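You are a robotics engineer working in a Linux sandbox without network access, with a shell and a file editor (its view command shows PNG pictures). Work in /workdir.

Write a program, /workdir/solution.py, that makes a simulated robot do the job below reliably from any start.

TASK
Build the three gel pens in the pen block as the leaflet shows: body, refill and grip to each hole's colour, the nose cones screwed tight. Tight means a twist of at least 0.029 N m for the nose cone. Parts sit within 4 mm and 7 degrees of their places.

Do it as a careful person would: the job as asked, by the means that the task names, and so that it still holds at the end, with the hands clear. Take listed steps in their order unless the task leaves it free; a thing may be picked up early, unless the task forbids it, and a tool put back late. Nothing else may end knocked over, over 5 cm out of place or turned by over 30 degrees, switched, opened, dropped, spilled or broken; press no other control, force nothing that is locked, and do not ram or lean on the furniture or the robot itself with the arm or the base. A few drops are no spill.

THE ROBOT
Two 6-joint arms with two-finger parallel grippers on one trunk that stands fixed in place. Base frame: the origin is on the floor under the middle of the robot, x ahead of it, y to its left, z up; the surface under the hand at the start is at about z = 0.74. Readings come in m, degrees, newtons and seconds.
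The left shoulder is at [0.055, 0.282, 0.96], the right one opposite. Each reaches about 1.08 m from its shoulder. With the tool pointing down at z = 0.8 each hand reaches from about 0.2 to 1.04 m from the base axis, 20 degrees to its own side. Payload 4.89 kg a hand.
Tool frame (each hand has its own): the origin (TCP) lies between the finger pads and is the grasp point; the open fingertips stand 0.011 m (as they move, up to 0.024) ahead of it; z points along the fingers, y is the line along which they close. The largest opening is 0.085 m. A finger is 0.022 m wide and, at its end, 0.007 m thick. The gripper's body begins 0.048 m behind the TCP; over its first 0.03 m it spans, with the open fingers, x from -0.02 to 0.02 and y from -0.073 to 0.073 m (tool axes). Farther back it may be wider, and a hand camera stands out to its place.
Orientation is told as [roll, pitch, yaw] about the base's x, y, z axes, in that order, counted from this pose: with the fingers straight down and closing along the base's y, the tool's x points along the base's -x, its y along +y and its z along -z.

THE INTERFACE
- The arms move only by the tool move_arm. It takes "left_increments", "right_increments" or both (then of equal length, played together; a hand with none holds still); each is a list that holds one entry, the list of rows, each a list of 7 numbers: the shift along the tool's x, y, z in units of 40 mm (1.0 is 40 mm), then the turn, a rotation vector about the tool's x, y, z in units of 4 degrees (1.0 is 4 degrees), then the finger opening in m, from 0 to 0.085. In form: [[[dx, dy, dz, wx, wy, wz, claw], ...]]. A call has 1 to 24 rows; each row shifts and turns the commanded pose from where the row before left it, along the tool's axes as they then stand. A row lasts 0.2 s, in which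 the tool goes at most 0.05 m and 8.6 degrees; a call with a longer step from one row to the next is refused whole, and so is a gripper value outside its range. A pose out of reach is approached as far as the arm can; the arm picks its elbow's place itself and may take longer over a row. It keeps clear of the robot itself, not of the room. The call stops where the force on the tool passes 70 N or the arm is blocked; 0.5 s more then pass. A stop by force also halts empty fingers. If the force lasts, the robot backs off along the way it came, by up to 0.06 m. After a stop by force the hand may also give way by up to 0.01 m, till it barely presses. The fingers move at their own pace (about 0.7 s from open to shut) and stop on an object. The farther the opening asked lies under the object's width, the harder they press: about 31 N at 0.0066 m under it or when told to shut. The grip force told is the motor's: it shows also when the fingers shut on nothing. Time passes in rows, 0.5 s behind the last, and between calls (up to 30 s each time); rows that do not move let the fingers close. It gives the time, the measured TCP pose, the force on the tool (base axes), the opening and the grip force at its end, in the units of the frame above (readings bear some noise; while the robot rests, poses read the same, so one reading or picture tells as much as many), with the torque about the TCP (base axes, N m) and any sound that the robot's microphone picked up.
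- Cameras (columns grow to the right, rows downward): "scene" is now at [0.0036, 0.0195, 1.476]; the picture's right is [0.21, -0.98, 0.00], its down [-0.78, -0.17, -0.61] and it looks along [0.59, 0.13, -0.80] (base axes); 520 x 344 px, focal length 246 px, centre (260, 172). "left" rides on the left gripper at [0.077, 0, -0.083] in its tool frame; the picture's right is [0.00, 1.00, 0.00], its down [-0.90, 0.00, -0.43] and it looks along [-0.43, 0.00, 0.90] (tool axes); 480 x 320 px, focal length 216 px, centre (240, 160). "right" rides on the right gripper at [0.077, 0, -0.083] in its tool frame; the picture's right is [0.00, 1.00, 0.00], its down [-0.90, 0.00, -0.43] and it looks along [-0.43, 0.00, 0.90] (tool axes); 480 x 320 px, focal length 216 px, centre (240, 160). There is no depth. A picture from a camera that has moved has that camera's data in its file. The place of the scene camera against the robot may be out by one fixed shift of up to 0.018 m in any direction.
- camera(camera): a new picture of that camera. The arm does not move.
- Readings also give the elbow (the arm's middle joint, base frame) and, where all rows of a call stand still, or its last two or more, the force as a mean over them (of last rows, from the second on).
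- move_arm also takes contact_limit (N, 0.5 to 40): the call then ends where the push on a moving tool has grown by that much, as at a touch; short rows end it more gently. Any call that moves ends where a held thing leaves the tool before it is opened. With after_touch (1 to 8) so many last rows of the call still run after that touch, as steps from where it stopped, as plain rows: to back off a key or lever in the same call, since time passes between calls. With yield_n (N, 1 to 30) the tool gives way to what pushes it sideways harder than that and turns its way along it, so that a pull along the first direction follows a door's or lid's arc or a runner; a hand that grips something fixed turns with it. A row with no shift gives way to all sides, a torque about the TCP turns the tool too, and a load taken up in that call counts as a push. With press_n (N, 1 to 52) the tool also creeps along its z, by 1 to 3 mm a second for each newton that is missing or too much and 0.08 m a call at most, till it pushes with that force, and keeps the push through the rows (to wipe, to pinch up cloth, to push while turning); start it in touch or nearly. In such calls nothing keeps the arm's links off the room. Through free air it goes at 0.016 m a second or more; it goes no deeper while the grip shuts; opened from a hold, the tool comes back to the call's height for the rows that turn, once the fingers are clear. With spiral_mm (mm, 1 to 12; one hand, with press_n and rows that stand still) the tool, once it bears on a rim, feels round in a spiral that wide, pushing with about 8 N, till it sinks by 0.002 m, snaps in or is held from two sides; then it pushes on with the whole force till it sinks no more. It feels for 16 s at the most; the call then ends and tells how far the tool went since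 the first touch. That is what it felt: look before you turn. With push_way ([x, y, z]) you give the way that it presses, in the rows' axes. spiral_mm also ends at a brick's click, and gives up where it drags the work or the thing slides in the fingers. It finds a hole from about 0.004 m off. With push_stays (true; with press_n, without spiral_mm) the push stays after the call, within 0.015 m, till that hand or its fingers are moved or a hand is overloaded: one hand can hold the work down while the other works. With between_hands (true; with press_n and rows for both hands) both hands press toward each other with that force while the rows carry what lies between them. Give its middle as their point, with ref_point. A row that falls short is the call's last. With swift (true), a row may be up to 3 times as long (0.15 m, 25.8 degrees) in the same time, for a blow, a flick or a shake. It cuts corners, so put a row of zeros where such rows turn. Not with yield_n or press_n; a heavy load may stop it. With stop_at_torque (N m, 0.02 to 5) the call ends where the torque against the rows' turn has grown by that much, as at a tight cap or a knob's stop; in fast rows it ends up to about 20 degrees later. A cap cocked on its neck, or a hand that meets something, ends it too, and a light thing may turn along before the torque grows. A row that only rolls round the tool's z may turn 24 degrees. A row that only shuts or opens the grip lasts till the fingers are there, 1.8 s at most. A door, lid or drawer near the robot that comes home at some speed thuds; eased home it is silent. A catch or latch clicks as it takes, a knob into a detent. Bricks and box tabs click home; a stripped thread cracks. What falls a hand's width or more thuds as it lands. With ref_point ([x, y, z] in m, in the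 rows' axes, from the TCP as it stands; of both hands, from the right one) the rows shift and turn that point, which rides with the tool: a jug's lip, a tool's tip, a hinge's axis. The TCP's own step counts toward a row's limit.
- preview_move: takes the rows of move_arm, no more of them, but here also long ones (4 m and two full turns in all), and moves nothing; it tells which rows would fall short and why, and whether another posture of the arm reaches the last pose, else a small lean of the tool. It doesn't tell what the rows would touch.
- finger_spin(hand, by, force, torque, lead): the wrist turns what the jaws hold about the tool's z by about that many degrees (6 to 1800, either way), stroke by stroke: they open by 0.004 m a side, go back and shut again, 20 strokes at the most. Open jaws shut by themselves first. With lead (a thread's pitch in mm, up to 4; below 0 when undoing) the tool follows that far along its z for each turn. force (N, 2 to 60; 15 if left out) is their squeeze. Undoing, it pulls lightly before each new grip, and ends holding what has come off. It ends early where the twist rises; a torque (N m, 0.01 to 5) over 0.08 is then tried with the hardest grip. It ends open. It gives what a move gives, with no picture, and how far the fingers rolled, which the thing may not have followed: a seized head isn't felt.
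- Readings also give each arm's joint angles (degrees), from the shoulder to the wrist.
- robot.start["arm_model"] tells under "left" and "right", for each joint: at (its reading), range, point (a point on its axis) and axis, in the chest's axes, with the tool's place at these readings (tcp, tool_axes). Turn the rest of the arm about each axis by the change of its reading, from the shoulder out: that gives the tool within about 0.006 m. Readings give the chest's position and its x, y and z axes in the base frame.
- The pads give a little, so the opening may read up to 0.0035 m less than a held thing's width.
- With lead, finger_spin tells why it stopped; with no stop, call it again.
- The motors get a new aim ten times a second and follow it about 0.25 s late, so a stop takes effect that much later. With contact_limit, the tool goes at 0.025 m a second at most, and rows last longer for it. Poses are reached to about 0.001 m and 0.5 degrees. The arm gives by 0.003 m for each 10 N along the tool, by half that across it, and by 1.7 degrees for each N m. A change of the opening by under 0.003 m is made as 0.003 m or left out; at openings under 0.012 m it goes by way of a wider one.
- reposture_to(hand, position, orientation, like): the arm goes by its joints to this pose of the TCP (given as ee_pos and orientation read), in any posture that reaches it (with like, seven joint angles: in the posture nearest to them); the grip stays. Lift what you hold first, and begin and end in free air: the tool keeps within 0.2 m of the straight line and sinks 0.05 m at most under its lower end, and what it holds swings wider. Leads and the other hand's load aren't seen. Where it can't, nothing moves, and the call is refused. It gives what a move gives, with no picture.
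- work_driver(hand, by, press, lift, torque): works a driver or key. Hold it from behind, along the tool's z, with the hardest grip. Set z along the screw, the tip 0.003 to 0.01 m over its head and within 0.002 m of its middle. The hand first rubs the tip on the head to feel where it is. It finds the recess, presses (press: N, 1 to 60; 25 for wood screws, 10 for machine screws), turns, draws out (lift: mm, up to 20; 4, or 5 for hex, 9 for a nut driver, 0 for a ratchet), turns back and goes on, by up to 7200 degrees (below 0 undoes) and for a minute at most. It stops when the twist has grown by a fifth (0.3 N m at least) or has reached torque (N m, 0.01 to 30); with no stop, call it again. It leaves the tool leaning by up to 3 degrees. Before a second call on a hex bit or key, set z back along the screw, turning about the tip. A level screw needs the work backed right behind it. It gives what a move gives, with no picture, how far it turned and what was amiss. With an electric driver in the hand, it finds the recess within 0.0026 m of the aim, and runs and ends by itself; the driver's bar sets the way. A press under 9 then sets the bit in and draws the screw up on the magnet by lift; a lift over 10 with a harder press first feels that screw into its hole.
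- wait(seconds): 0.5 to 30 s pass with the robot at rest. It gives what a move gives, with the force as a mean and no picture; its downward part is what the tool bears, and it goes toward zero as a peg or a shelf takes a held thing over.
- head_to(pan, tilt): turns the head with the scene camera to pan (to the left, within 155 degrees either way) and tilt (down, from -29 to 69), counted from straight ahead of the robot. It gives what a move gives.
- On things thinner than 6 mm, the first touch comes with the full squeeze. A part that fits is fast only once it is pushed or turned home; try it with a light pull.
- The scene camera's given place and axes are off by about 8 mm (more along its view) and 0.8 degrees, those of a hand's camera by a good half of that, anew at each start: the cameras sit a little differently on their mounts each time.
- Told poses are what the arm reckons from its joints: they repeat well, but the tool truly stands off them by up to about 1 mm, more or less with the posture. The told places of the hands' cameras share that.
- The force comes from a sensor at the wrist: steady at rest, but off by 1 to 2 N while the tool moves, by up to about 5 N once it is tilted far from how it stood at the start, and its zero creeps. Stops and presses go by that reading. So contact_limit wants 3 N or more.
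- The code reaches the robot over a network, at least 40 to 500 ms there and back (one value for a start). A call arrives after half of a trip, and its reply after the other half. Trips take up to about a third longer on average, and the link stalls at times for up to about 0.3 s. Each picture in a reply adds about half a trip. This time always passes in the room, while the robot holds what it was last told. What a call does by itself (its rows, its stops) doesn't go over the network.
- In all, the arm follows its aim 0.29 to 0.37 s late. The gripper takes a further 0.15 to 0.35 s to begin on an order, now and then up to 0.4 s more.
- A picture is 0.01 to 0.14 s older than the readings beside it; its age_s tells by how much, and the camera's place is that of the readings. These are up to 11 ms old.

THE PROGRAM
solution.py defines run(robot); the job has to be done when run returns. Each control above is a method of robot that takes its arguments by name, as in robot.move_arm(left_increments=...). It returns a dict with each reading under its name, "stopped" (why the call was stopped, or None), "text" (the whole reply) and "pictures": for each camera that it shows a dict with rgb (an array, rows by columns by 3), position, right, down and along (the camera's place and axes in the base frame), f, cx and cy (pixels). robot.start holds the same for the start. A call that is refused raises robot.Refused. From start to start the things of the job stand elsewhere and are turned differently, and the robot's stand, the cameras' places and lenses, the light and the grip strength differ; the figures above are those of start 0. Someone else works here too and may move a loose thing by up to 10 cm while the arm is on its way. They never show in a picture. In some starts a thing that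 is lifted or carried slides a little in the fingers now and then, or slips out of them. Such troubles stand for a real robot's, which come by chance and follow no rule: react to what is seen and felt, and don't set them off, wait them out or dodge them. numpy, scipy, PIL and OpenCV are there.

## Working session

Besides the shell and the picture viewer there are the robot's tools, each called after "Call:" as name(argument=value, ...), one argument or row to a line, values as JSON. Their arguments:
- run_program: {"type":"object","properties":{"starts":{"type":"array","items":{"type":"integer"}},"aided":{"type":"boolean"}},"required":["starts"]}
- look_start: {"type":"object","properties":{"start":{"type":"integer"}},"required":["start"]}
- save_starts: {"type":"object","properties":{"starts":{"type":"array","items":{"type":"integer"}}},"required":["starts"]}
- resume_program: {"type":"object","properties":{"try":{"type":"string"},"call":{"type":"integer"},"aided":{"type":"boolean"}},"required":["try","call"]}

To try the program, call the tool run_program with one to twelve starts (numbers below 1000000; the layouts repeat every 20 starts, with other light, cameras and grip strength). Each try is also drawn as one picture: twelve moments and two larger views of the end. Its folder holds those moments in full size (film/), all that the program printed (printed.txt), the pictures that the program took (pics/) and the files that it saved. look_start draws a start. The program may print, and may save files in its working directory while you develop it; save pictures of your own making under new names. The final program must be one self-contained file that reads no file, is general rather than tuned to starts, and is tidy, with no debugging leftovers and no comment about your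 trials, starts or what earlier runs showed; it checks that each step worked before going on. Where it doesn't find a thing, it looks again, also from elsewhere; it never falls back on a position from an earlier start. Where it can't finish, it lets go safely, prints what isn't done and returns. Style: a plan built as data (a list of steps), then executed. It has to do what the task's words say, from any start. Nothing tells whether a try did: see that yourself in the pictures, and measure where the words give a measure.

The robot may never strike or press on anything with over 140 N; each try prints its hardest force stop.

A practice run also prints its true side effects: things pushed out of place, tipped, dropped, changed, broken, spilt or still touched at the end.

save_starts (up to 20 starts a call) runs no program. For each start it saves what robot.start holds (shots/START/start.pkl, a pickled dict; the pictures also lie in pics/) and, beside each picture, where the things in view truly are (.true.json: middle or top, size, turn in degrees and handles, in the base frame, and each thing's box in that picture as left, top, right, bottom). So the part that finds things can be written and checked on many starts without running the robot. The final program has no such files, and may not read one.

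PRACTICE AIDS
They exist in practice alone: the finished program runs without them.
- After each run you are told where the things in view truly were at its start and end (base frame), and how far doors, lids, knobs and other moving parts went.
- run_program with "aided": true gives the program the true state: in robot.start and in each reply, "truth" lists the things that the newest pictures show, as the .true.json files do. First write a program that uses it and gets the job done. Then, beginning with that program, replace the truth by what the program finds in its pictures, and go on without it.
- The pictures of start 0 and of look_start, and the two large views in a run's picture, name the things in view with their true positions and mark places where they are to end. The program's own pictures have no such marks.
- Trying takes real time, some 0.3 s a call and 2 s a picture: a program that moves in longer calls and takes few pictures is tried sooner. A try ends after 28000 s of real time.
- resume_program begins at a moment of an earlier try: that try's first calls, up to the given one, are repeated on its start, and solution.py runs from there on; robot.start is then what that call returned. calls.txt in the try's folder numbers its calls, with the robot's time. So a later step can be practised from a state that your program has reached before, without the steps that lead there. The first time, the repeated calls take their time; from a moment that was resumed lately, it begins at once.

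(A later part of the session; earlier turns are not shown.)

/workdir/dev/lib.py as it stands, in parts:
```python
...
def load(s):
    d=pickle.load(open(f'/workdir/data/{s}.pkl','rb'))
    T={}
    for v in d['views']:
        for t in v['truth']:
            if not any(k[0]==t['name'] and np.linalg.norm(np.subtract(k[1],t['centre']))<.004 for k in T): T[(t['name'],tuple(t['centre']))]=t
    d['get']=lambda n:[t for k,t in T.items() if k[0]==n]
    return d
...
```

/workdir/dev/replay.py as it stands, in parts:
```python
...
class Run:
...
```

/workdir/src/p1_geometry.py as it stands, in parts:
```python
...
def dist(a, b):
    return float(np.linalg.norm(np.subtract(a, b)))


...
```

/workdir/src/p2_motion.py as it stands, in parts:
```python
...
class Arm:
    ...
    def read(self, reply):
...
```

```bash
cd /workdir; cat src/p1_geometry.py src/p2_motion.py
```

```text
"""Builds three gel pens in the pen block: bodies, then refills, then grips, then nose cones."""
from dataclasses import dataclass, replace
from itertools import pairwise, permutations, product

import cv2
import numpy as np
from scipy import ndimage, optimize
from scipy.sparse.csgraph import dijkstra
from scipy.spatial.transform import Rotation

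UP = np.array([0.0, 0.0, 1.0])
FLIP = np.diag([-1.0, 1.0, -1.0])
TABLE = 0.74


class Trouble(Exception):
    """A step cannot go on as it was planned."""


class Lost(Trouble):
    """A part is nowhere to be found, so that trying again is of no use."""


# ---------------------------------------------------------------- geometry

def unit(v):
    v = np.asarray(v, float)
    return v / np.maximum(np.linalg.norm(v, axis=-1, keepdims=True), 1e-12)


def dist(a, b):
    return float(np.linalg.norm(np.subtract(a, b)))


def flat_dist(a, b):
    return dist(a[:2], b[:2])


def columns(rows):
    return [np.array(column) for column in zip(*rows)]


def at_height(point, z):
    return np.array([point[0], point[1], z])


def heading(degrees):
    return np.array([np.cos(np.radians(degrees)), np.sin(np.radians(degrees)), 0.0])


def bearing(v):
    return float(np.degrees(np.arctan2(v[1], v[0])))


def angle_between(a, b):
    return float(np.degrees(np.arccos(np.clip(unit(a) @ unit(b), -1, 1))))


def turn(vector):
    return Rotation.from_rotvec(vector).as_matrix()


def turn_of(matrix):
    return Rotation.from_matrix(matrix).as_rotvec()


def yawed(degrees):
    return turn(UP * np.radians(degrees))


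def attitude(yaw, pitch=0.0, roll=0.0):
    """Tool axes. With pitch below 0 the fingers point toward yaw and the camera hangs low."""
    return Rotation.from_euler("xyz", [roll, pitch, yaw], degrees=True).as_matrix() @ FLIP


def frame_along(axis):
    """Axes whose z is the given one and whose y is level."""
    z = unit(axis)
    y = np.cross(UP, z)
    y = unit(y) if np.linalg.norm(y) > 1e-6 else np.array([0.0, 1.0, 0.0])
    return np.column_stack([np.cross(y, z), y, z])


@dataclass
class Box:
    """A box with rounded edges; with no width it is a rod with round ends."""
    centre: np.ndarray
    axes: np.ndarray
    half: np.ndarray
    round: float = 0.0

    def moved(self, position, axes):
        return Box(position + axes @ self.centre, axes @ self.axes, self.half, self.round)

    def distance(self, points):
        out = np.abs((points - self.centre) @ self.axes) - self.half
        return np.sqrt((np.maximum(out, 0) ** 2).sum(-1)) + np.minimum(out.max(-1), 0) - self.round

    def hides(self, points, eye):
        """Whether the box stands between each point and the eye."""
        local = (points - self.centre) @ self.axes
        way = (eye - self.centre) @ self.axes - local + 1e-9
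        middle, span = -local / way, (self.half + self.round - 0.0007) / np.abs(way)
        return (middle + span).min(-1) > np.maximum((middle - span).max(-1), 0)

    def corners(self):
        signs = np.array(list(product((-1, 1), repeat=3)))
        return self.centre + (signs * (self.half + self.round)) @ self.axes.T

    def balls(self, pitch):
        """Rows of x, y, z, radius that trace the surface."""
        lines = [np.linspace(-h, h, int(np.ceil(2 * h / pitch)) + 1) for h in self.half]
        grid = np.array(list(product(*lines)))
        grid = grid[(np.abs(grid) >= self.half - 1e-9).any(1)]
        return np.column_stack([self.centre + grid @ self.axes.T, np.full(len(grid), self.round)])


def slab(low, high, rounding=0.0):
    low, high = np.array(low, float), np.array(high, float)
    return Box((low + high) / 2, np.eye(3), np.abs(high - low) / 2 - rounding, rounding)


def rod(a, b, radius):
    a, b = np.array(a, float), np.array(b, float)
    return Box((a + b) / 2, frame_along(b - a), np.array([0, 0, dist(a, b) / 2]), radius)


def clearance(balls, boxes, most=0.05):
    """Least gap between each set of balls (sets x balls x 4) and the boxes, up to `most`."""
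    points, radii = balls[..., :3].reshape(-1, 3), balls[..., 3].ravel()
    gaps = np.full(len(points), most)
    for box in boxes:
        reach = np.linalg.norm(box.half) + box.round + most
        near = np.flatnonzero(((points - box.centre) ** 2).sum(1) < (reach + radii) ** 2)
        gaps[near] = np.minimum(gaps[near], box.distance(points[near]) - radii[near])
    return gaps.reshape(balls.shape[:-1]).min(-1)


def climb(score, start, spread, rounds=12, crowd=100):
    """Cross-entropy search for the best of `score`, which rates many rows at once."""
    dice = np.random.default_rng(0)
    middle, shape = np.array(start, float), np.diag(spread)
    for _ in range(rounds):
        tries = middle + dice.standard_normal((crowd, len(middle))) @ shape.T
        tries[0] = middle
        best = tries[np.argsort(-score(tries))[:crowd // 7]]
        scatter = (best - middle).T @ (best - middle) / len(best)
        middle, shape = best.mean(0), np.linalg.cholesky(0.75 * scatter + 0.25 * shape @ shape.T)
    return middle, float(score(middle[None])[0])


# ---------------------------------------------------------------- the hand and the arm

PAD_HALF_WIDTH = 0.011
PAD_LENGTH = 0.0375
CAMERA_AT = np.array([0.077, 0.0, -0.083])
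CAMERA_ALONG = unit([-0.43, 0.0, 0.90])
WIDE = 0.085


def fingertip(opening):
    """How far the fingertips stand ahead of the TCP; they swing on a link."""
    return float(np.sqrt(0.0575 ** 2 - (opening / 2 - 0.0057) ** 2) - 0.033)


def hand_shape(opening):
    """The gripper in tool axes, as pairs of a box and the room to leave round it."""
    gap, tip = opening / 2, fingertip(opening)
    shape = [(rod((0, 0, -0.098), (0, 0, -0.15), 0.04), 0.008),
             (slab((-0.021, -0.04, -0.1), (0.021, 0.04, -0.048), 0.008), 0.005),
             (slab(CAMERA_AT + (-0.02, -0.017, -0.03), CAMERA_AT + (0.026, 0.017, 0.007), 0.006), 0.006),
             (rod((0.03, 0, -0.11), CAMERA_AT + (0, 0, -0.015), 0.008), 0.006)]
    for side in (-1, 1):
        knuckle = (0, side * (gap + 0.025), tip - 0.051)
        elbow = (0, side * (0.055 + 0.18 * gap), -0.064 - 0.5 * gap)
        shape += [(slab((-0.011, side * gap, tip - PAD_LENGTH), (0.011, side * (gap + 0.0075), tip)), 0.0),
                  (slab((-0.011, side * gap, tip - 0.05), (0.011, side * (gap + 0.0135), tip - 0.009)), 0.0005),
                  (slab((-0.0195, side * gap, tip - 0.066), (0.0195, side * (gap + 0.016), tip - 0.049), 0.004), 0.002)]
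        for a, b, width in ((knuckle, (0, side * (gap + 0.009), tip - 0.022), 0.005), (knuckle, elbow, 0.013),
                            (elbow, (0, side * 0.03, -0.083), 0.008),
                            ((0, side * (gap + 0.007), tip - 0.058), (0, side * 0.013, -0.077), 0.013)):
            link = rod(a, b, 0.007)
            shape.append((replace(link, half=link.half + (0, width, 0)), 0.003))
    return shape


def hand_balls(opening):
    return np.vstack([box.balls(0.008 if room < 0.002 else 0.014) + (0, 0, 0, room)
                      for box, room in hand_shape(opening)])


class Chain:
    """Forward and inverse kinematics of one arm, for many poses at once."""

    def __init__(self, model, chest, chest_axes):
        used = [i for i, (low, high) in enumerate(model["range"]) if high > low]
        self.used = used
        self.at = np.radians(model["at"])[used]
        self.limits = np.radians(model["range"])[used]
        self.axes = unit(np.array(model["axis"])[used] @ chest_axes)
        self.points = chest + np.array(model["point"])[used] @ chest_axes
        self.tcp = chest + np.array(model["tcp"]) @ chest_axes
        self.tool = Rotation.from_matrix((np.array(model["tool_axes"]) @ chest_axes).T).as_matrix()
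        # At zero readings the upper arm, the forearm and the first wrist link lie in one known plane.
        _, _, joints, axes = self.forward(np.zeros((1, 6)))
        joints, axes = joints[0], axes[0]
        self.base, self.signs = joints[0], np.sign([axes[0, 2], axes[4, 0]])
        self.upper, self.fore = joints[2, 2] - joints[1, 2], joints[3, 2] - joints[2, 2]
        self.link, self.offset = joints[5, 0] - joints[3, 0], joints[4, 1] - joints[0, 1]
        self.hand = float((self.tcp - self.points[4]) @ self.tool[:, 2])

    def forward(self, q):
        """TCP, tool axes, and a point and the axis of each joint."""
        spin, shift = np.tile(np.eye(3), (len(q), 1, 1)), np.zeros((len(q), 3))
        joints, axes = [], []
        for i, (point, axis) in enumerate(zip(self.points, self.axes)):
            joints.append(spin @ point + shift)
            axes.append(spin @ axis)
            spin = spin @ turn((q[:, i] - self.at[i])[:, None] * axis)
            shift = joints[-1] - spin @ point
        return spin @ self.tcp + shift, spin @ self.tool, np.stack(joints, 1), np.stack(axes, 1)

    def inverse(self, positions, axes):
        """Joint angles with the elbow up, and the degrees left till a joint ends or the arm meets itself."""
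        along = axes[:, :, 2]
        wrist = positions - self.hand * along - self.base
        radius = np.sqrt(np.maximum(wrist[:, 0] ** 2 + wrist[:, 1] ** 2 - self.offset ** 2, 1e-9))
        pan = np.arctan2(wrist[:, 1], wrist[:, 0]) - np.arctan2(self.offset, radius)
        ahead = along[:, 0] * np.cos(pan) + along[:, 1] * np.sin(pan)
        aside = along[:, 1] * np.cos(pan) - along[:, 0] * np.sin(pan)
        rise = np.arctan2(ahead, -along[:, 2])
        out, high = radius - self.link * np.cos(rise), wrist[:, 2] - self.link * np.sin(rise)
        cosine = (out ** 2 + high ** 2 - self.upper ** 2 - self.fore ** 2) / (2 * self.upper * self.fore)
        elbow = np.arccos(np.clip(cosine, -1, 1))
        lift = np.arctan2(out, high) - np.arctan2(self.fore * np.sin(elbow), self.upper + self.fore * np.cos(elbow))
        q = np.column_stack([pan * self.signs[0], lift, elbow, lift + elbow + rise,
                             np.pi / 2 + self.signs[1] * np.arcsin(np.clip(aside, -1, 1)), np.zeros(len(pan))])
        _, reached, joints, joint_axes = self.forward(q)
        q[:, 5] = np.arctan2((np.cross(reached[:, :, 0], axes[:, :, 0]) * joint_axes[:, 5]).sum(1),
                             (reached[:, :, 0] * axes[:, :, 0]).sum(1))
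        spare = np.minimum(q - self.limits[:, 0], self.limits[:, 1] - q)
        spare[:, 2] = np.minimum(np.minimum(np.radians(159), np.radians(113) + 0.4 * q[:, 3]) - elbow, elbow - np.radians(14))
        spare[:, 4] = np.minimum(np.radians(145) - q[:, 4], q[:, 4] - np.radians(20))
        forearm, camera = joints[:, 3] - joints[:, 2], positions + axes @ CAMERA_AT - joints[:, 2]
        nearest = forearm * np.clip((camera * forearm).sum(1, keepdims=True) / self.fore ** 2, 0, 1)
        return q, np.degrees(np.minimum(spare.min(1), 10 * (np.linalg.norm(camera - nearest, axis=1) - 0.095)))

    def links(self, q):
        """The arm's links as (one end, other end, radius), the hand left out."""
        tcp, tool, joints, axes = self.forward(q)
        inward = axes[:, 1] * np.sign(self.offset)
        elbow, wrist = joints[:, 2], joints[:, 4]
        return [(joints[:, 1], elbow + 0.138 * inward, 0.068), (elbow + 0.15 * inward, elbow, 0.068),
                (elbow, joints[:, 3], 0.05), (joints[:, 3] - 0.03 * inward, wrist + 0.025 * inward, 0.05),
                (wrist - 0.025 * self.signs[1] * axes[:, 4], tcp - self.hand * tool[:, :, 2], 0.048),
                (tcp - (self.hand + 0.025) * tool[:, :, 2], tcp - 0.15 * tool[:, :, 2], 0.046)]


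OUT_OF_REACH = "out of reach"


class Arm:
    """One arm: its readings, its commanded pose and its moves.

    Poses are kept in the frame of the work; `bias` is what this arm's readings are off by."""

    def __init__(self, robot, name):
        start = robot.start
        self.robot, self.name = robot, name
        self.side = 1 if name == "left" else -1
        self.chain = Chain(start["arm_model"][name], np.array(start["chest position"]), np.array(start["chest axes"]))
        self.bias = np.zeros(3)
        self.load, self.least_opening = None, 0.0
        self.read(start)
        self.aim, self.aim_axes, self.claw = self.position, self.axes, min(self.opening, WIDE)

    def read(self, reply):
        def value(key):
            return np.array(reply[f"{self.name}_{key}"], float)
        roll, pitch, yaw = value("orientation")
        self.position, self.axes = value("ee_pos") - self.bias, attitude(yaw, pitch, roll)
        self.opening, self.squeeze = float(value("opening")), float(value("grasp_force"))
        self.force, self.moment = value("ft_force"), value("moment")
        self.q = np.radians(value("joint angles"))[self.chain.used]

    def add_bias(self, change):
        self.bias, self.position, self.aim = self.bias + change, self.position - change, self.aim - change

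    def rest_here(self, reply):
        """Takes the measured pose as the commanded one."""
        self.read(reply)
        self.aim, self.aim_axes = self.position, self.axes

    def play(self, rows, **options):
        reply = self.robot.move_arm(**{f"{self.name}_increments": [rows]}, **options)
        self.read(reply)
        return reply

    def set_claw(self, opening):
        self.claw = float(opening)
        self.play([[0.0] * 6 + [self.claw]])

    def follow(self, positions, axes, speed=0.22, **options):
        """Goes through the poses in straight lines. Tells why it stopped, or None."""
        rows, at, at_axes = [], self.aim, self.aim_axes
        for position, goal_axes in zip(positions, axes):
            spin = turn_of(at_axes.T @ goal_axes)
            count = int(max(dist(position, at) / (0.2 * speed), np.linalg.norm(spin) / np.radians(8.4))) + 1
            for done in range(count):
                shift = (at_axes @ turn(spin * done / count)).T @ (position - at) / count
                rows.append([*map(float, shift / 0.04), *map(float, np.degrees(spin) / count / 4), self.claw])
            at, at_axes = position, goal_axes
        for first in range(0, len(rows), 24):
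            reply = self.play(rows[first:first + 24], **options)
            self.rest_here(reply)
            if reply["stopped"] or OUT_OF_REACH in reply["text"]:
                return reply["stopped"] or OUT_OF_REACH
        share = 0 if "contact_limit" in options else 0.5
        self.aim = at + share * (self.position - at)
        self.aim_axes = at_axes @ turn(share * turn_of(at_axes.T @ self.axes))
        return None

    def line(self, position, axes=None, speed=0.08, **options):
        """Goes straight to a pose that is near in attitude. Tells why it stopped, or None."""
        return self.follow([position], [self.aim_axes if axes is None else axes], speed, **options)

    def leg(self, start, goal):
        """Poses on a straight line; the hand turns the way that its joints allow."""
        q = self.chain.inverse(np.array([start[0], goal[0]]), np.array([start[1], goal[1]]))[0]
        rough = self.chain.forward(np.linspace(q[0], q[1], 9))[1]
        swing = np.linalg.norm(turn_of(rough[:-1].transpose(0, 2, 1) @ rough[1:]), axis=1).sum()
        share = np.linspace(0, 1, int(max(dist(start[0], goal[0]) / 0.025, swing / np.radians(6.4))) + 4)[1:, None]
        share = (share + share ** 2 * (3 - 2 * share)) / 2
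        axes = self.chain.forward(q[0] + share * (q[1] - q[0]))[1]
        axes = axes @ turn(share * turn_of(axes[-1].T @ goal[1]))
        return start[0] + share * (goal[0] - start[0]), axes

    def shape(self, position=None, axes=None, opening=None):
        """The whole arm as boxes."""
        if position is None:
            position, axes, opening = self.position, self.axes, self.opening
        q = self.chain.inverse(position[None], axes[None])[0]
        return ([box.moved(position, axes) for box, _ in hand_shape(opening)]
                + [rod(a[0], b[0], radius) for a, b, radius in self.chain.links(q)])

    def room(self, positions, axes, opening, boxes, load=None):
        """For each pose the gap to the boxes (below 0 out of reach) and the degrees left in the joints."""
        q, spare = self.chain.inverse(positions, axes)
        gaps = np.full(len(q), -1.0)
        local = hand_balls(opening)
        if load is not None:
            local = np.vstack([local, load.balls()])
        for chunk in np.array_split(np.flatnonzero(spare > -3), len(q) // 200 + 1):
            if not len(chunk):
                continue
            centres = [positions[chunk, None] + local[:, :3] @ axes[chunk].transpose(0, 2, 1)]
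            radii = [local[:, 3]]
            for a, b, radius in self.chain.links(q[chunk]):
                share = np.linspace(0, 1, int(dist(a[0], b[0]) / 0.04) + 2)[:, None]
                centres.append(a[:, None] + share * (b - a)[:, None])
                radii.append(np.full(len(share), radius + 0.015))
            centres = np.concatenate(centres, 1)
            radii = np.broadcast_to(np.concatenate(radii)[:, None], (*centres.shape[:2], 1))
            gaps[chunk] = clearance(np.concatenate([centres, radii], 2), boxes)
        return gaps, spare

    def home(self):
        return np.array([0.38, 0.42 * self.side, TABLE + 0.3]), attitude(-10 * self.side)

    def waypoints(self, ends):
        """Poses to go by: above and behind both ends, and strewn between them and the arm's home."""
        dice = np.random.default_rng(0)
        q = self.chain.inverse(*columns([*ends, self.home()]))[0]
        positions, axes = self.chain.forward(dice.dirichlet((0.7,) * 3, 50) @ q + dice.normal(0, 0.15, (50, 6)))[:2]
        near = [(at + step * way, turned) for at, turned in ends for step in (0.04, 0.1, 0.18)
                for way in (UP, -turned[:, 2], unit(at_height(self.chain.base, at[2] + 0.2) - at))]
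        return near + list(zip(positions + dice.uniform(0, 0.12, (50, 1)) * UP, axes)) + [self.home()]

    def route(self, position, axes, boxes, berth):
        """The quickest way to a pose that gives the boxes a berth, as a list of legs, or None."""
        ends = [(self.aim, self.aim_axes), (position, axes)]
        opening = self.opening if self.load is not None else self.claw
        end_gaps, end_spare = self.room(*columns(ends), opening, boxes, self.load)

        def are_clear(points, turns):
            gaps, spare = self.room(points, turns, opening, boxes, self.load)
            wanted = np.min([gap - 0.002 + 0.12 * np.linalg.norm(points - end[0], axis=1) for gap, end in zip(end_gaps, ends)], 0)
            return (gaps >= np.minimum(wanted, berth)) & (spare > min(end_spare[0] - 0.5, 1.5))

        def clear_leg(start, goal):
            leg = self.leg(start, goal)
            smooth = np.abs(np.diff(self.chain.inverse(*leg)[0], axis=0)).max() < np.radians(20)
            return leg if smooth and all(are_clear(leg[0][i::3], leg[1][i::3]).all() for i in (1, 0, 2)) else None

        if end_gaps[1] < -0.003:
            return None
        legs = {(0, 1): clear_leg(*ends)}
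        if legs[0, 1]:
            return [legs[0, 1]]
        others = self.waypoints(ends)
        stops = ends + [stop for stop, clear in zip(others, are_clear(*columns(others))) if clear]
        points, wrists = columns(stops)[0], self.chain.inverse(*columns(stops))[0][:, 3:]
        seconds = 1.5 + np.hypot(np.linalg.norm(points - points[:, None], axis=2) / 0.125,
                                 np.linalg.norm(wrists - wrists[:, None], axis=2) / 0.6)
        while len(legs) < 250:
            onward, path = dijkstra(seconds, indices=1, return_predecessors=True)[1], [0]
            if onward[0] < 0:
                break
            while path[-1] != 1:
                path.append(onward[path[-1]])
            for a, b in pairwise(path):
                if (a, b) not in legs:
                    legs[a, b] = clear_leg(stops[a], stops[b])
                if legs[a, b] is None:
                    seconds[a, b] = seconds[b, a] = np.inf
                    break
            else:
                return [legs[pair] for pair in pairwise(path)]
        return None
```

```bash
cd /workdir; cat dev/debug.py dev/replay.py dev/lib.py dev/picks.py dev/smoke.py dev/smokeall.sh; ls runs; ls runs/024_start1 | head -30; du -sh runs; df -h /workdir | tail -1
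```

```text
# ======== development only
import time as _time, traceback as _tb, pickle as _pk
np.set_printoptions(precision=1, suppress=True, linewidth=200)
_N = {BODY: 'gel pen body', REFILL: 'gel refill', GRIP: 'pen grip', CONE: 'nose cone'}
_CAP = 3600
class _Cut(BaseException): pass
class _Spy:
    def __init__(s, robot):
        s.r = robot; s.start = robot.start; s.Refused = robot.Refused; s.truth = []; s.t = 0; s.n = 0; s.pics = 0; s.looks = []; s.step = ''; s.bad = 0
    def __getattr__(s, name):
        f = getattr(s.r, name)
        def call(**k):
            if s.t > _CAP or s.bad > 14: raise _Cut()
            s.n += 1; o = f(**k); s.t = o.get('t', s.t)
            if name == 'camera': s.pics += 1
            if o.get('truth'): s.truth = o['truth']
            txt = o.get('text', '')
            extra = [l for l in txt.split('\n') if 'sound' in l.lower() or 'first touch' in l or 'rolled' in l or 'twist' in l or 'out of reach' in l or 'heard' in l]
            if (o.get('stopped') or extra or 'spiral_mm' in k) and 'left_ee_pos' in o:
                h = 'left' if ('left_increments' in k or k.get('hand') == 'left') else 'right'
                st = str(o.get('stopped')); st = 'touch' if 'changed by' in st else 'sank' if 'sank' in st else st[:70]
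                _log(f"   {name} {h} {np.array(o[h+'_ee_pos'])*1000} op={o[h+'_opening']} F={o[h+'_ft_force']} Mz={o[h+'_moment'][2]} stop={st} {[e[-130:] for e in extra]}")
            return o
        return call
_S = [None]
def _log(t): print(f"[{_S[0].n} p{_S[0].pics} {_S[0].t:.0f}s] {t}", flush=True)
def _err(p):
    ts = [t for t in _S[0].truth if t['name'] == _N[p.kind]]
    if not ts: return ''
    t = min(ts, key=lambda t: dist(t['centre'], p.centre))
    return f"err {(p.centre - t['centre']) * 1000} truth tilt {t['tilt']}"
def _d(p): return f"{p.colour or ''} {p.kind.name} {(p.centre*1000)} tilt {p.tilt():.0f} hd {bearing(p.axis):.0f} sc {p.score:.2f}{' L'*p.leaning} {_err(p)}"
def _ser(o):
    if isinstance(o, Kind): return {'__k': KINDS.index(o)}
    if isinstance(o, (list, tuple)): return type(o)(_ser(x) for x in o)
    if isinstance(o, dict): return {k: _ser(v) for k, v in o.items()}
    if isinstance(o, (Bench, Stand, Part, Box, Arm, Chain, Eye)):
        return {'__c': type(o).__name__, **{k: _ser(v) for k, v in vars(o).items() if k not in ('robot', 'arm')}}
    return o.copy() if isinstance(o, np.ndarray) else o
def _wrap(owner, name, after=None, before=None):
    f = owner[name] if isinstance(owner, dict) else getattr(owner, name)
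    def g(*a, **k):
        if before: _log(before(*a, **k))
        o = f(*a, **k)
        if after:
            t = after(o, *a, **k)
            if t: _log(t)
        return o
    if isinstance(owner, dict): owner[name] = g
    else: setattr(owner, name, g)
def _meta(o, b, arm, *a): o.meta = (_S[0].pics, arm.position, arm.axes, arm.opening, _S[0].truth)
def _keep(o, b, arm, *a, **k):
    import sys
    _S[0].looks.append(dict(n=_S[0].n, step=_S[0].step, by=[sys._getframe(i).f_code.co_name for i in range(2, 8) if sys._getframe(i).f_code.co_name != 'g'],
        arm=arm.name, views=[v.meta for v in o], bench=_ser(b.bench), arms=_ser([b.left, b.right]), eye=_ser(b.eyes[arm])))
def _step(b, s, *a):
    if s != 'clear_hands': _S[0].step = ' '.join([s] + [getattr(x, 'name', x) for x in a])
    return f"== {s} {[getattr(x,'name',x) for x in a]} cpu {_time.process_time():.0f}"
def _bad(o, *a):
    if o: _S[0].bad += 1; return f"!!! {_S[0].step}: {o}"
_G = globals()
_wrap(Builder, 'view', _meta); _wrap(Builder, 'look', _keep)
_wrap(Builder, 'locate', lambda o, *a: ' located ' + _d(o))
_wrap(Builder, 'pick', lambda o, b, arm, *a: f'  picked op {arm.opening} sq {arm.squeeze}', lambda b, arm, p, g, l: f" pick {arm.name} at {g.position*1000} merit {g.merit:.2f} open {g.opening*1000:.0f} lean {np.degrees(np.arctan2(g.load.axis[0], -g.load.axis[2])):.0f} down {angle_between(g.axes[:,2],-UP):.0f} roll {np.degrees(np.arcsin(g.axes[2,1])):.0f} load {g.load.centre*1000}")
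_wrap(Builder, 'team_for', lambda o, *a: None if o and o[2] > 1.8 else f"  team {o and (o[0].name, round(float(o[2]),2))}")
_wrap(Builder, 'put_aside', None, lambda b, arm: ' put aside')
_wrap(Builder, 'search', None, lambda b, k, c: f' search {k.name} {c}')
_wrap(Builder, 'survey', lambda o, b, m, *a, **k: f" survey {m[:2]*1000}: " + ', '.join(f"{(p.colour or '')[:2]}{p.kind.name[0]} {p.score:.2f}" for p in b.bench.loose))
_wrap(Builder, 'hold', lambda o, b, h, p: f"  hold {h.name} of {len(p)} best {p[0][2]:.2f} toward {bearing(h.axes[:,2]):.0f} pitch {angle_between(h.axes[:,2],-UP):.0f} op {h.opening} F {h.force}")
_wrap(Builder, 'sight_pen', lambda o, b, arm, c, *a, **k: f"  pen n{len(o)} " + _d(b.bench.bodies[c]) if c in b.bench.bodies else None)
_wrap(Builder, 'confirm', lambda o, b, arm, k, c: o and '  confirm ' + _d(o))
_wrap(Builder, 'tighten', lambda o, *a: f'  tighten {o:.3f}')
_wrap(Builder, 'insert', lambda o, b, w, c: f"  inserted bottom {b.held(w).point(-w.load.kind.half)*1000} op {w.opening}", lambda b, w, c: f"  insert {w.name} at {w.position*1000} seat {b.bench.seat(w.load.kind, c).point(-w.load.kind.half)*1000} deepest {deepest(w.load)*1000:.1f}")
_wrap(_G, 'fit_held', lambda o, p, pads, *a: f"  held moved {pads[1].T@(o.centre-p.centre)*1000} turned {angle_between(o.axis,p.axis):.1f} sc {o.score:.2f} {_err(o)} | assumed {_err(p)[:22]}")
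_wrap(Bench, 'follow', lambda o, b, s, v: f"  {s.name} moved {o*1000:.0f}" if o > .003 else None)
_wrap(Block, 'fit_rings', lambda o, b, v, calibrate=False: f"  rings {o:.2f} n{len(v)} {b.pose[:2]*1000} bias {v[0].eye.arm.bias*1000}" if calibrate or o > .4 else None)
_wrap(_G, 'attempt', _bad, _step)
_run = run
def run(robot):
    import sys
    _S[0] = _Spy(robot); out = sys.stdout; sys.stdout = open('log.txt', 'w')
    try: _run(_S[0])
    except (Exception, _Cut): _tb.print_exc(file=sys.stdout, limit=-3)
    sys.stdout.close(); sys.stdout = out
    _pk.dump(_S[0].looks, open('looks.pkl', 'wb'))
    L = open('log.txt').read().strip().split('\n')
    print(len([l for l in L if '!!!' in l or 'Trying again' in l]), 'troubles;', L[-1][:120], '; last:', _S[0].step)
import sys; sys.path.insert(0,'/workdir/dev'); from lib import *
import json,os,types
from PIL import Image
G=src(1,2,3,4,5,6); globals().update({k:v for k,v in G.items() if not k.startswith('__')})
np.set_printoptions(precision=1,suppress=True,linewidth=200)
NAME={'body':'gel pen body','refill':'gel refill','grip':'pen grip','nose cone':'nose cone'}
def de(o):
    if isinstance(o,dict):
        if '__k' in o: return KINDS[o['__k']]
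        if '__c' in o:
            x=G[o['__c']].__new__(G[o['__c']]); x.__dict__.update({k:de(v) for k,v in o.items() if k!='__c'}); return x
        return {k:de(v) for k,v in o.items()}
    if isinstance(o,(list,tuple)): return type(o)(de(x) for x in o)
    return o
class Run:
    def __init__(s,name):
        s.name=name; s.dir=f'/workdir/runs/{name}'; s.looks=pickle.load(open(s.dir+'/looks.pkl','rb'))
        s.files=sorted(glob.glob(s.dir+'/pics/*.png'),key=lambda f:int(os.path.basename(f).split('_')[0]))
    def pic(s,n):
        f=s.files[n+2]; d=json.load(open(f[:-4]+'.json')); d['rgb']=np.array(Image.open(f).convert('RGB')); return d
    def get(s,L):
        B=Builder.__new__(Builder); B.bench=de(L['bench']); B.left,B.right=de(L['arms']); arm=getattr(B,L['arm']); eye=de(L['eye']); eye.arm=arm; B.eyes={arm:eye}; vs=[]
        for n,p,a,o,t in L['views']:
            arm.position,arm.axes,arm.opening=p,a,o; pic=s.pic(n); v=B.view(arm,pic); v.rgb=pic['rgb']; v.truth=t; vs.append(v)
        return B,arm,vs
def truths(vs,name):
    o={}
    for v in vs:
        for t in v.truth:
            if t['name']==name: o[tuple(t['centre'])]=t
    return list(o.values())
import pickle,glob,sys,time
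import numpy as np, cv2
def load(s):
    d=pickle.load(open(f'/workdir/data/{s}.pkl','rb'))
    T={}
    for v in d['views']:
        for t in v['truth']:
            if not any(k[0]==t['name'] and np.linalg.norm(np.subtract(k[1],t['centre']))<.004 for k in T): T[(t['name'],tuple(t['centre']))]=t
    d['get']=lambda n:[t for k,t in T.items() if k[0]==n]
    return d
def sheet(ims,cols,out,rgb=True):
    h=max(i.shape[0] for i in ims);w=max(i.shape[1] for i in ims)
    W=np.zeros((h*((len(ims)+cols-1)//cols),w*cols,3),np.uint8)
    for k,i in enumerate(ims):
        if i.ndim==2: i=np.dstack([i]*3)
        W[h*(k//cols):h*(k//cols)+i.shape[0],w*(k%cols):w*(k%cols)+i.shape[1]]=i
    cv2.imwrite(out,W[...,::-1] if rgb else W)
def label(im,t):
    im=np.ascontiguousarray(im); cv2.putText(im,str(t),(2,12),0,.45,(255,255,0),1); return im
class FakeArm: pass
def views(d,s,G,tag=None,cam=None,cal=True):
    out=[]; eyes=d.setdefault('eyes',{})
    for v in d['views']:
        c=v['cam']
        if v['tag']=='start' and c=='scene': continue
        if c not in eyes:
            a=None
            if c!='scene':
                a=FakeArm(); a.bias=np.zeros(3)
            eyes[c]=G['Eye'](c,a)
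            if a and cal:
                x=pickle.load(open(f"/workdir/data/{s}_{c}.cal",'rb')); eyes[c].lens=x[:6]
                a.bias=x[8:11]-[*d['get']('pen block')[0]['centre'][:2],.7812]
        elif (tag and not v['tag'].startswith(tag)) or (cam and c!=cam): continue
        boxes=[]
        if c!='scene':
            st=d['start']; o=st[c+'_orientation']
            p,ax,op=v.get('pose') or (np.array(st[c+'_ee_pos']),G['attitude'](o[2],o[1],o[0]),.085)
            boxes=[b.moved(p-eyes[c].arm.bias,ax) for b,_ in G['hand_shape'](op)[4:]+G['hand_shape'](0)[1:2]]
        w=G['View'](v['pic'],eyes[c],boxes); w.tag=v['tag']; w.rgb=np.array(v['pic']['rgb'],np.uint8)
        if (tag and not v['tag'].startswith(tag)) or (cam and c!=cam) or (not tag and (c=='scene' or v['tag']=='start')): continue
        out.append(w)
    return out
def src(*names):
    G={}
    exec(compile(''.join(open(f).read() for n in names for f in sorted(glob.glob(f'/workdir/src/p{n}_*.py'))),'src','exec'),G); return G
def crop(v,P,r=32,sc=3):
    c=v.project(np.array(P,float)); M=np.array([[sc,0,sc*(r-c[0]+.5)-.5],[0,sc,sc*(r-c[1]+.5)-.5]])
    im=cv2.warpAffine(v.rgb,M,(2*r*sc,2*r*sc),flags=cv2.INTER_CUBIC)
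    return im,lambda Q:((v.project(np.array(Q,float))-c+r)*sc-.5)
def dots(im,uv,col=(255,255,0)):
    for p in uv.reshape(-1,2):
        x,y=int(round(p[0])),int(round(p[1]))
        if 0<=x<im.shape[1] and 0<=y<im.shape[0]: im[y,x]=col
def scatter(sets,title='',W=480,H=380):
    allx=np.concatenate([s[0] for s in sets]); ally=np.concatenate([s[1] for s in sets]); im=np.full((H,W,3),255,np.uint8)
    x0,x1,y0,y1=allx.min(),allx.max(),ally.min(),ally.max()
    fx=lambda x:(40+(x-x0)/(x1-x0+1e-9)*(W-50)); fy=lambda y:(H-22-(y-y0)/(y1-y0+1e-9)*(H-42))
    for lo,hi,hor in((x0,x1,0),(y0,y1,1)):
        st=min((m*10.**e for e in range(-4,4) for m in(1,2,5) if (hi-lo)/(m*10.**e)<9))
        for v in np.arange(np.ceil(lo/st)*st,hi,st):
            if hor: cv2.line(im,(40,int(fy(v))),(W,int(fy(v))),(225,)*3); cv2.putText(im,f'{v:.3g}',(0,int(fy(v))+4),0,.38,(0,0,0))
            else: cv2.line(im,(int(fx(v)),18),(int(fx(v)),H-20),(225,)*3); cv2.putText(im,f'{v:.3g}',(int(fx(v))-12,H-6),0,.38,(0,0,0))
    for x,y,c,r in sets:
        for a,b in zip(fx(x),fy(y)): cv2.circle(im,(int(a),int(b)),r,c,-1)
    cv2.putText(im,title,(60,13),0,.45,(0,0,0)); return im
import re,sys,glob
for d in sorted(glob.glob(f'/workdir/runs/{sys.argv[1]}_*')):
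    L=open(d+'/log.txt').read().split('\n'); kind=''
    for i,l in enumerate(L):
        m=re.search(r'located +(\w* ?\w+) \[.*tilt (\d+).*sc (\S+)( L)? err (\[.*\])',l)
        if m: kind,loc=m[1],m
        m=re.search(r'pick (\w)\w+ at \[.* (\S+) *\] merit (\S+) open (\d+) lean (\S+) down (\S+) roll (\S+) load (.*)',l)
        if m and any(k in kind for k in sys.argv[2:]):
            ev=[]
            for x in L[i+1:]:
                if 'located' in x or '== ' in x: break
                k=re.search(r'picked op (\S+)',x)
                if k: ev.append(k[1][3:])
                if 'put aside' in x: ev.append('aside')
                if 'held moved' in x: ev.append('tt'+''.join(re.findall(r'truth tilt (\d+)',x)[:1])+'/'+re.search(r'turned (\d+)',x)[1])
                k=re.search(r'first touch: \[([-.e\d]+), ([-.e\d]+), ([-.e\d]+)\]',x)
                if k: ev.append('(%.1f,%.1f,%.1f)'%tuple(float(v)*1000 for v in k.groups()))
                if 'inserted' in x: ev.append('OK')
                if '!!!' in x or 'Trying' in x: ev.append('!'+x.split(': ')[-1][-22:])
            print(d[-2:].strip('t'),kind[-4:],'t'+loc[2]+(loc[4] or ''),m[1],'z'+m[2][1:],'m'+m[3],'o'+m[4],'l'+m[5],'d'+m[6],re.sub(r' +',' ',m[8]),' '.join(ev))
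"""Runs the plan on an ideal mock robot with the vision stubbed out."""
import sys,copy,io,contextlib; sys.path.insert(0,'/workdir/dev'); from lib import *
import os,types
G=src(1,2,3,4,5,6)
G['fit_part']=lambda g,*a,**k:G['replace'](g,score=1.0); G['fit_held']=lambda g,*a,**k:G['replace'](g,score=1.0)
exec(open("/workdir/dev/debug.py").read(),G); G["_pk"]=types.SimpleNamespace(dump=lambda *a:0)
globals().update({k:v for k,v in G.items() if not k.startswith('__')}); G["_CAP"]=2900
class Refused(Exception): pass
class Mock:
    Refused=Refused
    def __init__(s,st):
        s.start=st; s.t=0; s.n=0; s.pics=0; s.st={}; s.rolled=0
        for h in('left','right'):
            o=st[h+'_orientation']; s.st[h]=[np.array(st[h+'_ee_pos']),attitude(o[2],o[1],o[0]),.085]
        s.ch={n:Chain(st['arm_model'][n],np.array(st['chest position']),np.array(st['chest axes'])) for n in s.st}
    def reply(s,stopped=None,text='',**k):
        s.n+=1; o=dict(t=s.t,stopped=stopped,text=text,**k)
        for h,(p,a,w) in s.st.items():
            q=np.zeros(7); q[s.ch[h].used]=np.degrees(s.ch[h].inverse(p[None],a[None])[0][0])
            o.update({h+'_ee_pos':p,h+'_orientation':Rotation.from_matrix(a@FLIP).as_euler('xyz',degrees=True),h+'_opening':w,h+'_grasp_force':0,h+'_ft_force':np.zeros(3),h+'_moment':np.array([0,0,.06*(w<.013)]),h+'_joint angles':q})
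        return o
    def move_arm(s,left_increments=None,right_increments=None,**k):
        h='left' if left_increments else 'right'; rows=(left_increments or right_increments)[0]; S=s.st[h]; assert 0<len(rows)<=24
        for r in rows:
            if np.linalg.norm(r[:3])*.04>.05 or np.linalg.norm(r[3:6])*4>8.6 or not 0<=r[6]<=.085: raise RuntimeError(f'row {r}')
            S[0]=S[0]+S[1]@np.array(r[:3])*.04; S[1]=S[1]@turn(np.radians(r[3:6])*4); S[2]=r[6] if r[6]>.0065 else .0115
        s.t+=.2*len(rows)+.9
        return s.reply()
    def finger_spin(s,hand,by,**k):
        s.rolled+=by; s.t+=by/10; done=s.rolled>1000; s.rolled*=not done; s.st[hand][2]=.02
        return s.reply(text='rose'*done,**{'fingers rolled':by})
    def wait(s,seconds): s.t+=seconds+.4; return s.reply()
def go(s,verbose):
    b=pickle.load(open(f'/workdir/data/{s}.bench','rb')); r=Mock(load(s)['start']); B=G['Builder']; ev=[]
    class T(B):
        def lay_out(self):
            for arm in (self.left,self.right): assert self.travel(arm,*arm.home(),self.bench.room+self.other(arm).shape())
            K=self.bench
            for k,p in zip((K.block,K.board,K.rest,K.leaflet),b['poses']): k.pose=p
            K.holes=b['holes']; K.clutter=[Box(**c) for c in b['clutter']]; K.loose=[Part(**dict(p,kind=KINDS[p['kind']])) for p in b['loose']]
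            K.bare=lattice(np.arange(0.34,0.6,0.02),np.arange(-0.4,0.55,0.02),TABLE)
            K.follow=lambda *a:0; K.scan=lambda *a,**k:None
        def calibrate(self,side): pass
        def view(self,arm,picture=None): r.pics+=1; r.t+=.6; return types.SimpleNamespace(meta=0)
        def search(self,kind,colour): raise Lost('not in data')
        def put_aside(self,arm):
            ev.append('aside '+arm.load.kind.name[0]); B.put_aside(self,arm); p=self.bench.loose[-1]; p.leaning=False
            if p.kind.half>.03 or p.tilt()>30:
                x=rested(p.kind,np.concatenate([p.centre,p.axis])[None],p.kind.lying_tilt,[])[0]; p.centre,p.axis=x[:3],x[3:]
        def sight_pen(self,arm,colour,count,part=None):
            return B.sight_pen(self,arm,colour,count,part)
    for n,f in getattr(sys.modules[__name__],'STUBS',{}).items(): setattr(T,n,f)
    G['Builder']=T; os.makedirs(f'/tmp/smoke/{s}',exist_ok=True); os.chdir(f'/tmp/smoke/{s}')
    out=io.StringIO(); t0=time.process_time()
    with contextlib.redirect_stdout(out): G['run'](r)
    G['Builder']=B; L=[l.split('] ')[-1] for l in open('log.txt').read().strip().split('\n') if '!!!' in l or not (l.startswith('[') or l.startswith('put ') or l.startswith('screw '))]
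    print(s,f't {r.t:.0f} calls {r.n} pics {r.pics} cpu {time.process_time()-t0:.0f}',' '.join(ev),'|',' / '.join(dict.fromkeys(L))[:330],flush=True)
try: exec(open('/workdir/dev/stubs.py').read())
except FileNotFoundError: pass
for s in map(int,sys.argv[1:]): go(s,0)
#!/bin/bash
cd /workdir; export OMP_NUM_THREADS=1 OPENBLAS_NUM_THREADS=1
printf '%s\n' "$@" | xargs -P2 -n1 python -W ignore dev/smoke.py 2>&1 | sed -E 's/(aside n ){5,}/aside n ×many /' | cut -c1-330
002_start0
003_start0
004_start0
005_start0
006_start0
007_start0
008_start17
008_start2
008_start3
008_start4
008_start7
008_start8
009_start0
010_start0
011_start0
012_start0
013_start0
014_start0
015_start0
016_start0
017_start20
017_start27
018_start21
018_start22
018_start23
018_start24
018_start25
018_start26
018_start28
018_start29
018_start30
019_start31
019_start32
019_start33
019_start34
019_start35
019_start36
019_start37
019_start38
019_start39
020_start1
021_start1
022_start0
022_start1
022_start10
022_start11
022_start2
022_start3
022_start4
022_start5
022_start6
022_start7
022_start8
022_start9
023_start1
024_start0
024_start1
024_start2
024_start3
024_start4
024_start5
024_start6
024_start7
025_start0
calls.txt
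film
film.png
log.txt
looks.pkl
pics
printed.txt
solution.py
1.5G	runs
/dev/vda        252G  3.5G   78G   5% /
```

```bash
cd /workdir; head -20 runs/024_start0/log.txt | cut -c1-220; grep -h "rings" runs/024_start[1-7]/log.txt | cut -c1-120; export OMP_NUM_THREADS=1 OPENBLAS_NUM_THREADS=1
cat > /tmp/a.py <<'E'
exec(open('/workdir/dev/replay.py').read())
R=Run('024_start0')
for L in R.looks[:8]:
    print(L['n'],L['step'],L['by'][:2],L['arm'],[ [np.round(np.array(t['centre'])*1000) for t in v[4] if t['name']=='pen block'] for v in L['views']])
E
python /tmp/a.py
```

```text
[0 p0 0s] == lay_out [] cpu 1
[3 p1 6s] == calibrate ['left'] cpu 6
[21 p9 51s]   rings 0.28 n8 [486.3 173.7] bias [0.  0.  0.6]
[22 p9 55s] == calibrate ['right'] cpu 9
[38 p17 82s]   rings 0.19 n8 [440.1 144. ] bias [0.  0.  0.8]
[39 p17 88s] == take_stock ['board'] cpu 12
[53 p22 124s]   parts board moved 20
[53 p22 124s]  survey [ 570.5 -119.9]: pib 0.00, teb 0.00, pub 0.00, pir 1.23, ter 1.11, pur 1.17, pig 1.23, teg 1.23, pug 1.58, n 0.57, n 0.57, n 0.56
[54 p22 143s] == take_stock ['rest'] cpu 28
[67 p27 179s]   pen rest moved 28
[67 p27 179s]  survey [554.8 377.1]: pir 1.23, ter 1.11, pur 1.17, pig 1.23, teg 1.23, pug 1.58, n 0.57, n 0.57, n 0.56
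[69 p27 194s] == mount ['body', 'pink'] cpu 38
[69 p27 194s]  search body pink
[82 p32 223s]   pen rest moved 13
[82 p32 223s]  survey [529.7 388.7]: pir 1.23, ter 1.11, pur 1.17, pig 1.23, teg 1.23, pug 1.58, n 0.57, n 0.57, n 0.56, pib 0.68, pub 0.69
[89 p35 248s]   pen rest moved 5
[89 p35 248s]  search body pink
[100 p40 275s]   pen rest moved 12
[100 p40 275s]  survey [539.8 385.5]: pir 1.23, ter 1.11, pur 1.17, pig 1.23, teg 1.23, pug 1.58, n 0.57, n 0.57, n 0.56
[111 p45 311s]  survey [535.3 393.9]: pir 1.23, ter 1.11, pur 1.17, pig 1.23, teg 1.23, pug 1.58, n 0.57, n 0.57, n 0.56
[20 p9 63s]   rings 0.22 n8 [545. 144.] bias [0.  0.  0.6]
[39 p17 120s]   rings 0.18 n8 [544.8 144.4] bias [0.  0.  0.1]
[22 p9 55s]   rings 0.29 n8 [529.5 193.2] bias [ 0.   0.  -0.1]
[42 p17 98s]   rings 0.26 n8 [529.5 191.7] bias [ 0.   0.  -0.3]
[21 p9 54s]   rings 0.27 n8 [586.4 151.2] bias [ 0.   0.  -0.1]
[41 p17 110s]   rings 0.27 n8 [585.3 151.7] bias [ 0.  0. -1.]
[298 p73 822s]   rings 0.41 n3 [588.6 153.1] bias [ 0.   0.  -0.1]
[19 p9 48s]   rings 0.20 n8 [583.9 187.3] bias [0.  0.  0.1]
[40 p17 100s]   rings 0.24 n8 [584.6 187.4] bias [ 0.   0.  -0.4]
[20 p9 55s]   rings 0.20 n8 [534.6 167.9] bias [0.  0.  0.1]
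[38 p17 100s]   rings 0.26 n8 [534.5 168.9] bias [ 0.   0.  -0.2]
[19 p9 48s]   rings 0.29 n8 [590.3 143.5] bias [0.  0.  0.3]
[39 p17 97s]   rings 0.19 n8 [589.2 144.8] bias [ 0.   0.  -0.3]
[19 p9 53s]   rings 0.24 n8 [647.3 173.7] bias [0. 0. 0.]
[39 p17 103s]   rings 0.26 n8 [647.7 172.4] bias [ 0.   0.  -0.9]
5 calibrate left ['calibrate', 'attempt'] left [[array([489., 162., 761.])]]
21 calibrate left ['calibrate', 'attempt'] left [[array([489., 162., 761.])], [array([440., 144., 761.])], [array([440., 144., 761.])], [array([440., 144., 761.])], [array([440., 144., 761.])], [array([440., 144., 761.])], [array([440., 144., 761.])]]
24 calibrate right ['calibrate', 'attempt'] right [[array([440., 144., 761.])]]
38 calibrate right ['calibrate', 'attempt'] right [[array([440., 144., 761.])], [array([440., 144., 761.])], [array([440., 144., 761.])], [array([440., 144., 761.])], [array([440., 144., 761.])], [array([440., 144., 761.])], [array([440., 144., 761.])]]
53 take_stock board ['survey', 'take_stock'] right [[array([440., 144., 761.])], [array([440., 144., 761.])], [array([440., 144., 761.])], [array([440., 144., 761.])], [array([440., 144., 761.])]]
67 take_stock rest ['survey', 'take_stock'] left [[array([440., 144., 761.])], [array([440., 144., 761.])], [array([440., 144., 761.])], [array([440., 144., 761.])], [array([440., 144., 761.])]]
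82 mount body pink ['survey', 'search'] left [[array([440., 144., 761.])], [array([440., 144., 761.])], [array([440., 144., 761.])], [array([440., 144., 761.])], [array([440., 144., 761.])]]
89 mount body pink ['locate', 'fetch'] left [[array([440., 144., 761.])], [array([440., 144., 761.])], [array([440., 144., 761.])]]
```

```bash
cd /workdir; cat > /tmp/a.py <<'E'
exec(open('/workdir/dev/replay.py').read())
# which things were moved in each run, and when
for s in range(8):
    R=Run(f'024_start{s}'); last={}
    for L in R.looks:
        for v in L['views']:
            for t in v[4]:
                if t['name'] in('gel pen body','gel refill','pen grip','nose cone'): continue
                c=np.array(t['centre'])
                if t['name'] in last and dist(c,last[t['name']])>.004 and dist(c,last[t['name']])<.12: print(s,L['n'],L['step'],t['name'],(c-last[t['name']])*1000)
                last[t['name']]=c
    if s==0: print(last.keys())
E
python /tmp/a.py | head -40; python - <<'E'
import pickle
L=pickle.load(open('/workdir/runs/024_start1/looks.pkl','rb'))
print(L[-1]['views'][0][4][:3])
E
```

```text
0 21 calibrate left pen block [-49. -18.   0.]
0 53 take_stock board folded purple t-shirt [ 10.   4. -21.]
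0 53 take_stock board folded purple t-shirt [-10.  -4.  21.]
0 53 take_stock board folded purple t-shirt [ 10.   4. -21.]
0 140 mount body pink folded purple t-shirt [-10.  -4.  21.]
0 140 mount body pink folded purple t-shirt [ 10.   4. -21.]
0 140 mount body pink folded purple t-shirt [-10.  -4.  21.]
0 140 mount body pink folded purple t-shirt [ 10.   4. -21.]
0 140 mount body pink folded purple t-shirt [-10.  -4.  21.]
0 140 mount body pink folded purple t-shirt [ 10.   4. -21.]
0 155 mount body pink folded purple t-shirt [-10.  -4.  21.]
0 155 mount body pink folded purple t-shirt [ 10.   4. -21.]
0 155 mount body pink folded purple t-shirt [-10.  -4.  21.]
0 155 mount body pink folded purple t-shirt [ 10.   4. -21.]
0 155 mount body pink folded purple t-shirt [-10.  -4.  21.]
0 155 mount body pink folded purple t-shirt [ 10.   4. -21.]
0 155 mount body pink folded purple t-shirt [-10.  -4.  21.]
0 155 mount body pink folded purple t-shirt [ 10.   4. -21.]
0 155 mount body pink folded purple t-shirt [-10.  -4.  21.]
0 155 mount body pink folded purple t-shirt [ 10.   4. -21.]
0 166 mount body pink folded purple t-shirt [-10.  -4.  21.]
0 166 mount body pink folded purple t-shirt [ 10.   4. -21.]
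0 166 mount body pink folded purple t-shirt [-10.  -4.  21.]
0 166 mount body pink folded purple t-shirt [ 10.   4. -21.]
0 166 mount body pink folded purple t-shirt [-10.  -4.  21.]
0 166 mount body pink folded purple t-shirt [ 10.   4. -21.]
0 180 mount body pink folded purple t-shirt [-10.  -4.  21.]
0 180 mount body pink folded purple t-shirt [ 10.   4. -21.]
0 180 mount body pink folded purple t-shirt [-10.  -4.  21.]
0 180 mount body pink folded purple t-shirt [ 10.   4. -21.]
0 180 mount body pink folded purple t-shirt [-10.  -4.  21.]
0 206 mount body pink folded purple t-shirt [ 10.   4. -21.]
0 206 mount body pink folded purple t-shirt [-10.  -4.  21.]
0 206 mount body pink folded purple t-shirt [ 10.   4. -21.]
0 206 mount body pink folded purple t-shirt [-10.  -4.  21.]
0 206 mount body pink folded purple t-shirt [ 10.   4. -21.]
0 206 mount body pink folded purple t-shirt [-10.  -4.  21.]
0 206 mount body pink folded purple t-shirt [ 10.   4. -21.]
0 234 mount body pink folded purple t-shirt [-10.  -4.  21.]
0 234 mount body pink folded purple t-shirt [ 10.   4. -21.]
[{'name': 'pen block', 'centre': [0.546, 0.14, 0.761], 'size': [0.172, 0.077, 0.042], 'yaw': -124.0, 'tilt': 0, 'foot_top_z': [0.74, 0.782]}, {'name': 'gel pen body', 'centre': [0.576, 0.185, 0.818], 'size': [0.012, 0.011, 0.132], 'yaw': -117.0, 'tilt': 0, 'foot_top_z': [0.752, 0.884]}, {'name': 'gel refill', 'centre': [0.576, 0.185, 0.843], 'size': [0.006, 0.006, 0.111], 'yaw': 110.0, 'tilt': 0, 'foot_top_z': [0.788, 0.899]}]Traceback (most recent call last):
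  File "/tmp/a.py", line 10, in <module>
    if t['name'] in last and dist(c,last[t['name']])>.004 and dist(c,last[t['name']])<.12: print(s,L['n'],L['step'],t['name'],(c-last[t['name']])*1000)
                                                                                           ~~~~~^^^^^^^^^^^^^^^^^^^^^^^^^^^^^^^^^^^^^^^^^^^^^^^^^^^^^^^
BrokenPipeError: [Errno 32] Broken pipe
```

```bash
cd /workdir; export OMP_NUM_THREADS=1 OPENBLAS_NUM_THREADS=1; sed -i "s/if t\['name'\] in('gel pen body','gel refill','pen grip','nose cone'): continue/if t['name'] in('gel pen body','gel refill','pen grip','nose cone') or 'folded' in t['name']: continue/" /tmp/a.py; python /tmp/a.py 2>&1| sort -u -k1,1 -k3 | head -30; cat runs/024_start0/printed.txt | head -30
```

```text
0 21 calibrate left pen block [-49. -18.   0.]
dict_keys(['pen block', 'pen rest', 'gel pen leaflet', 'purple t-shirt', 'pen parts board'])
4 troubles; Not done: put in the pink body; put in the teal body; put in the purple body; put in the pink refill; put in the teal re ; last: mount body purple
```

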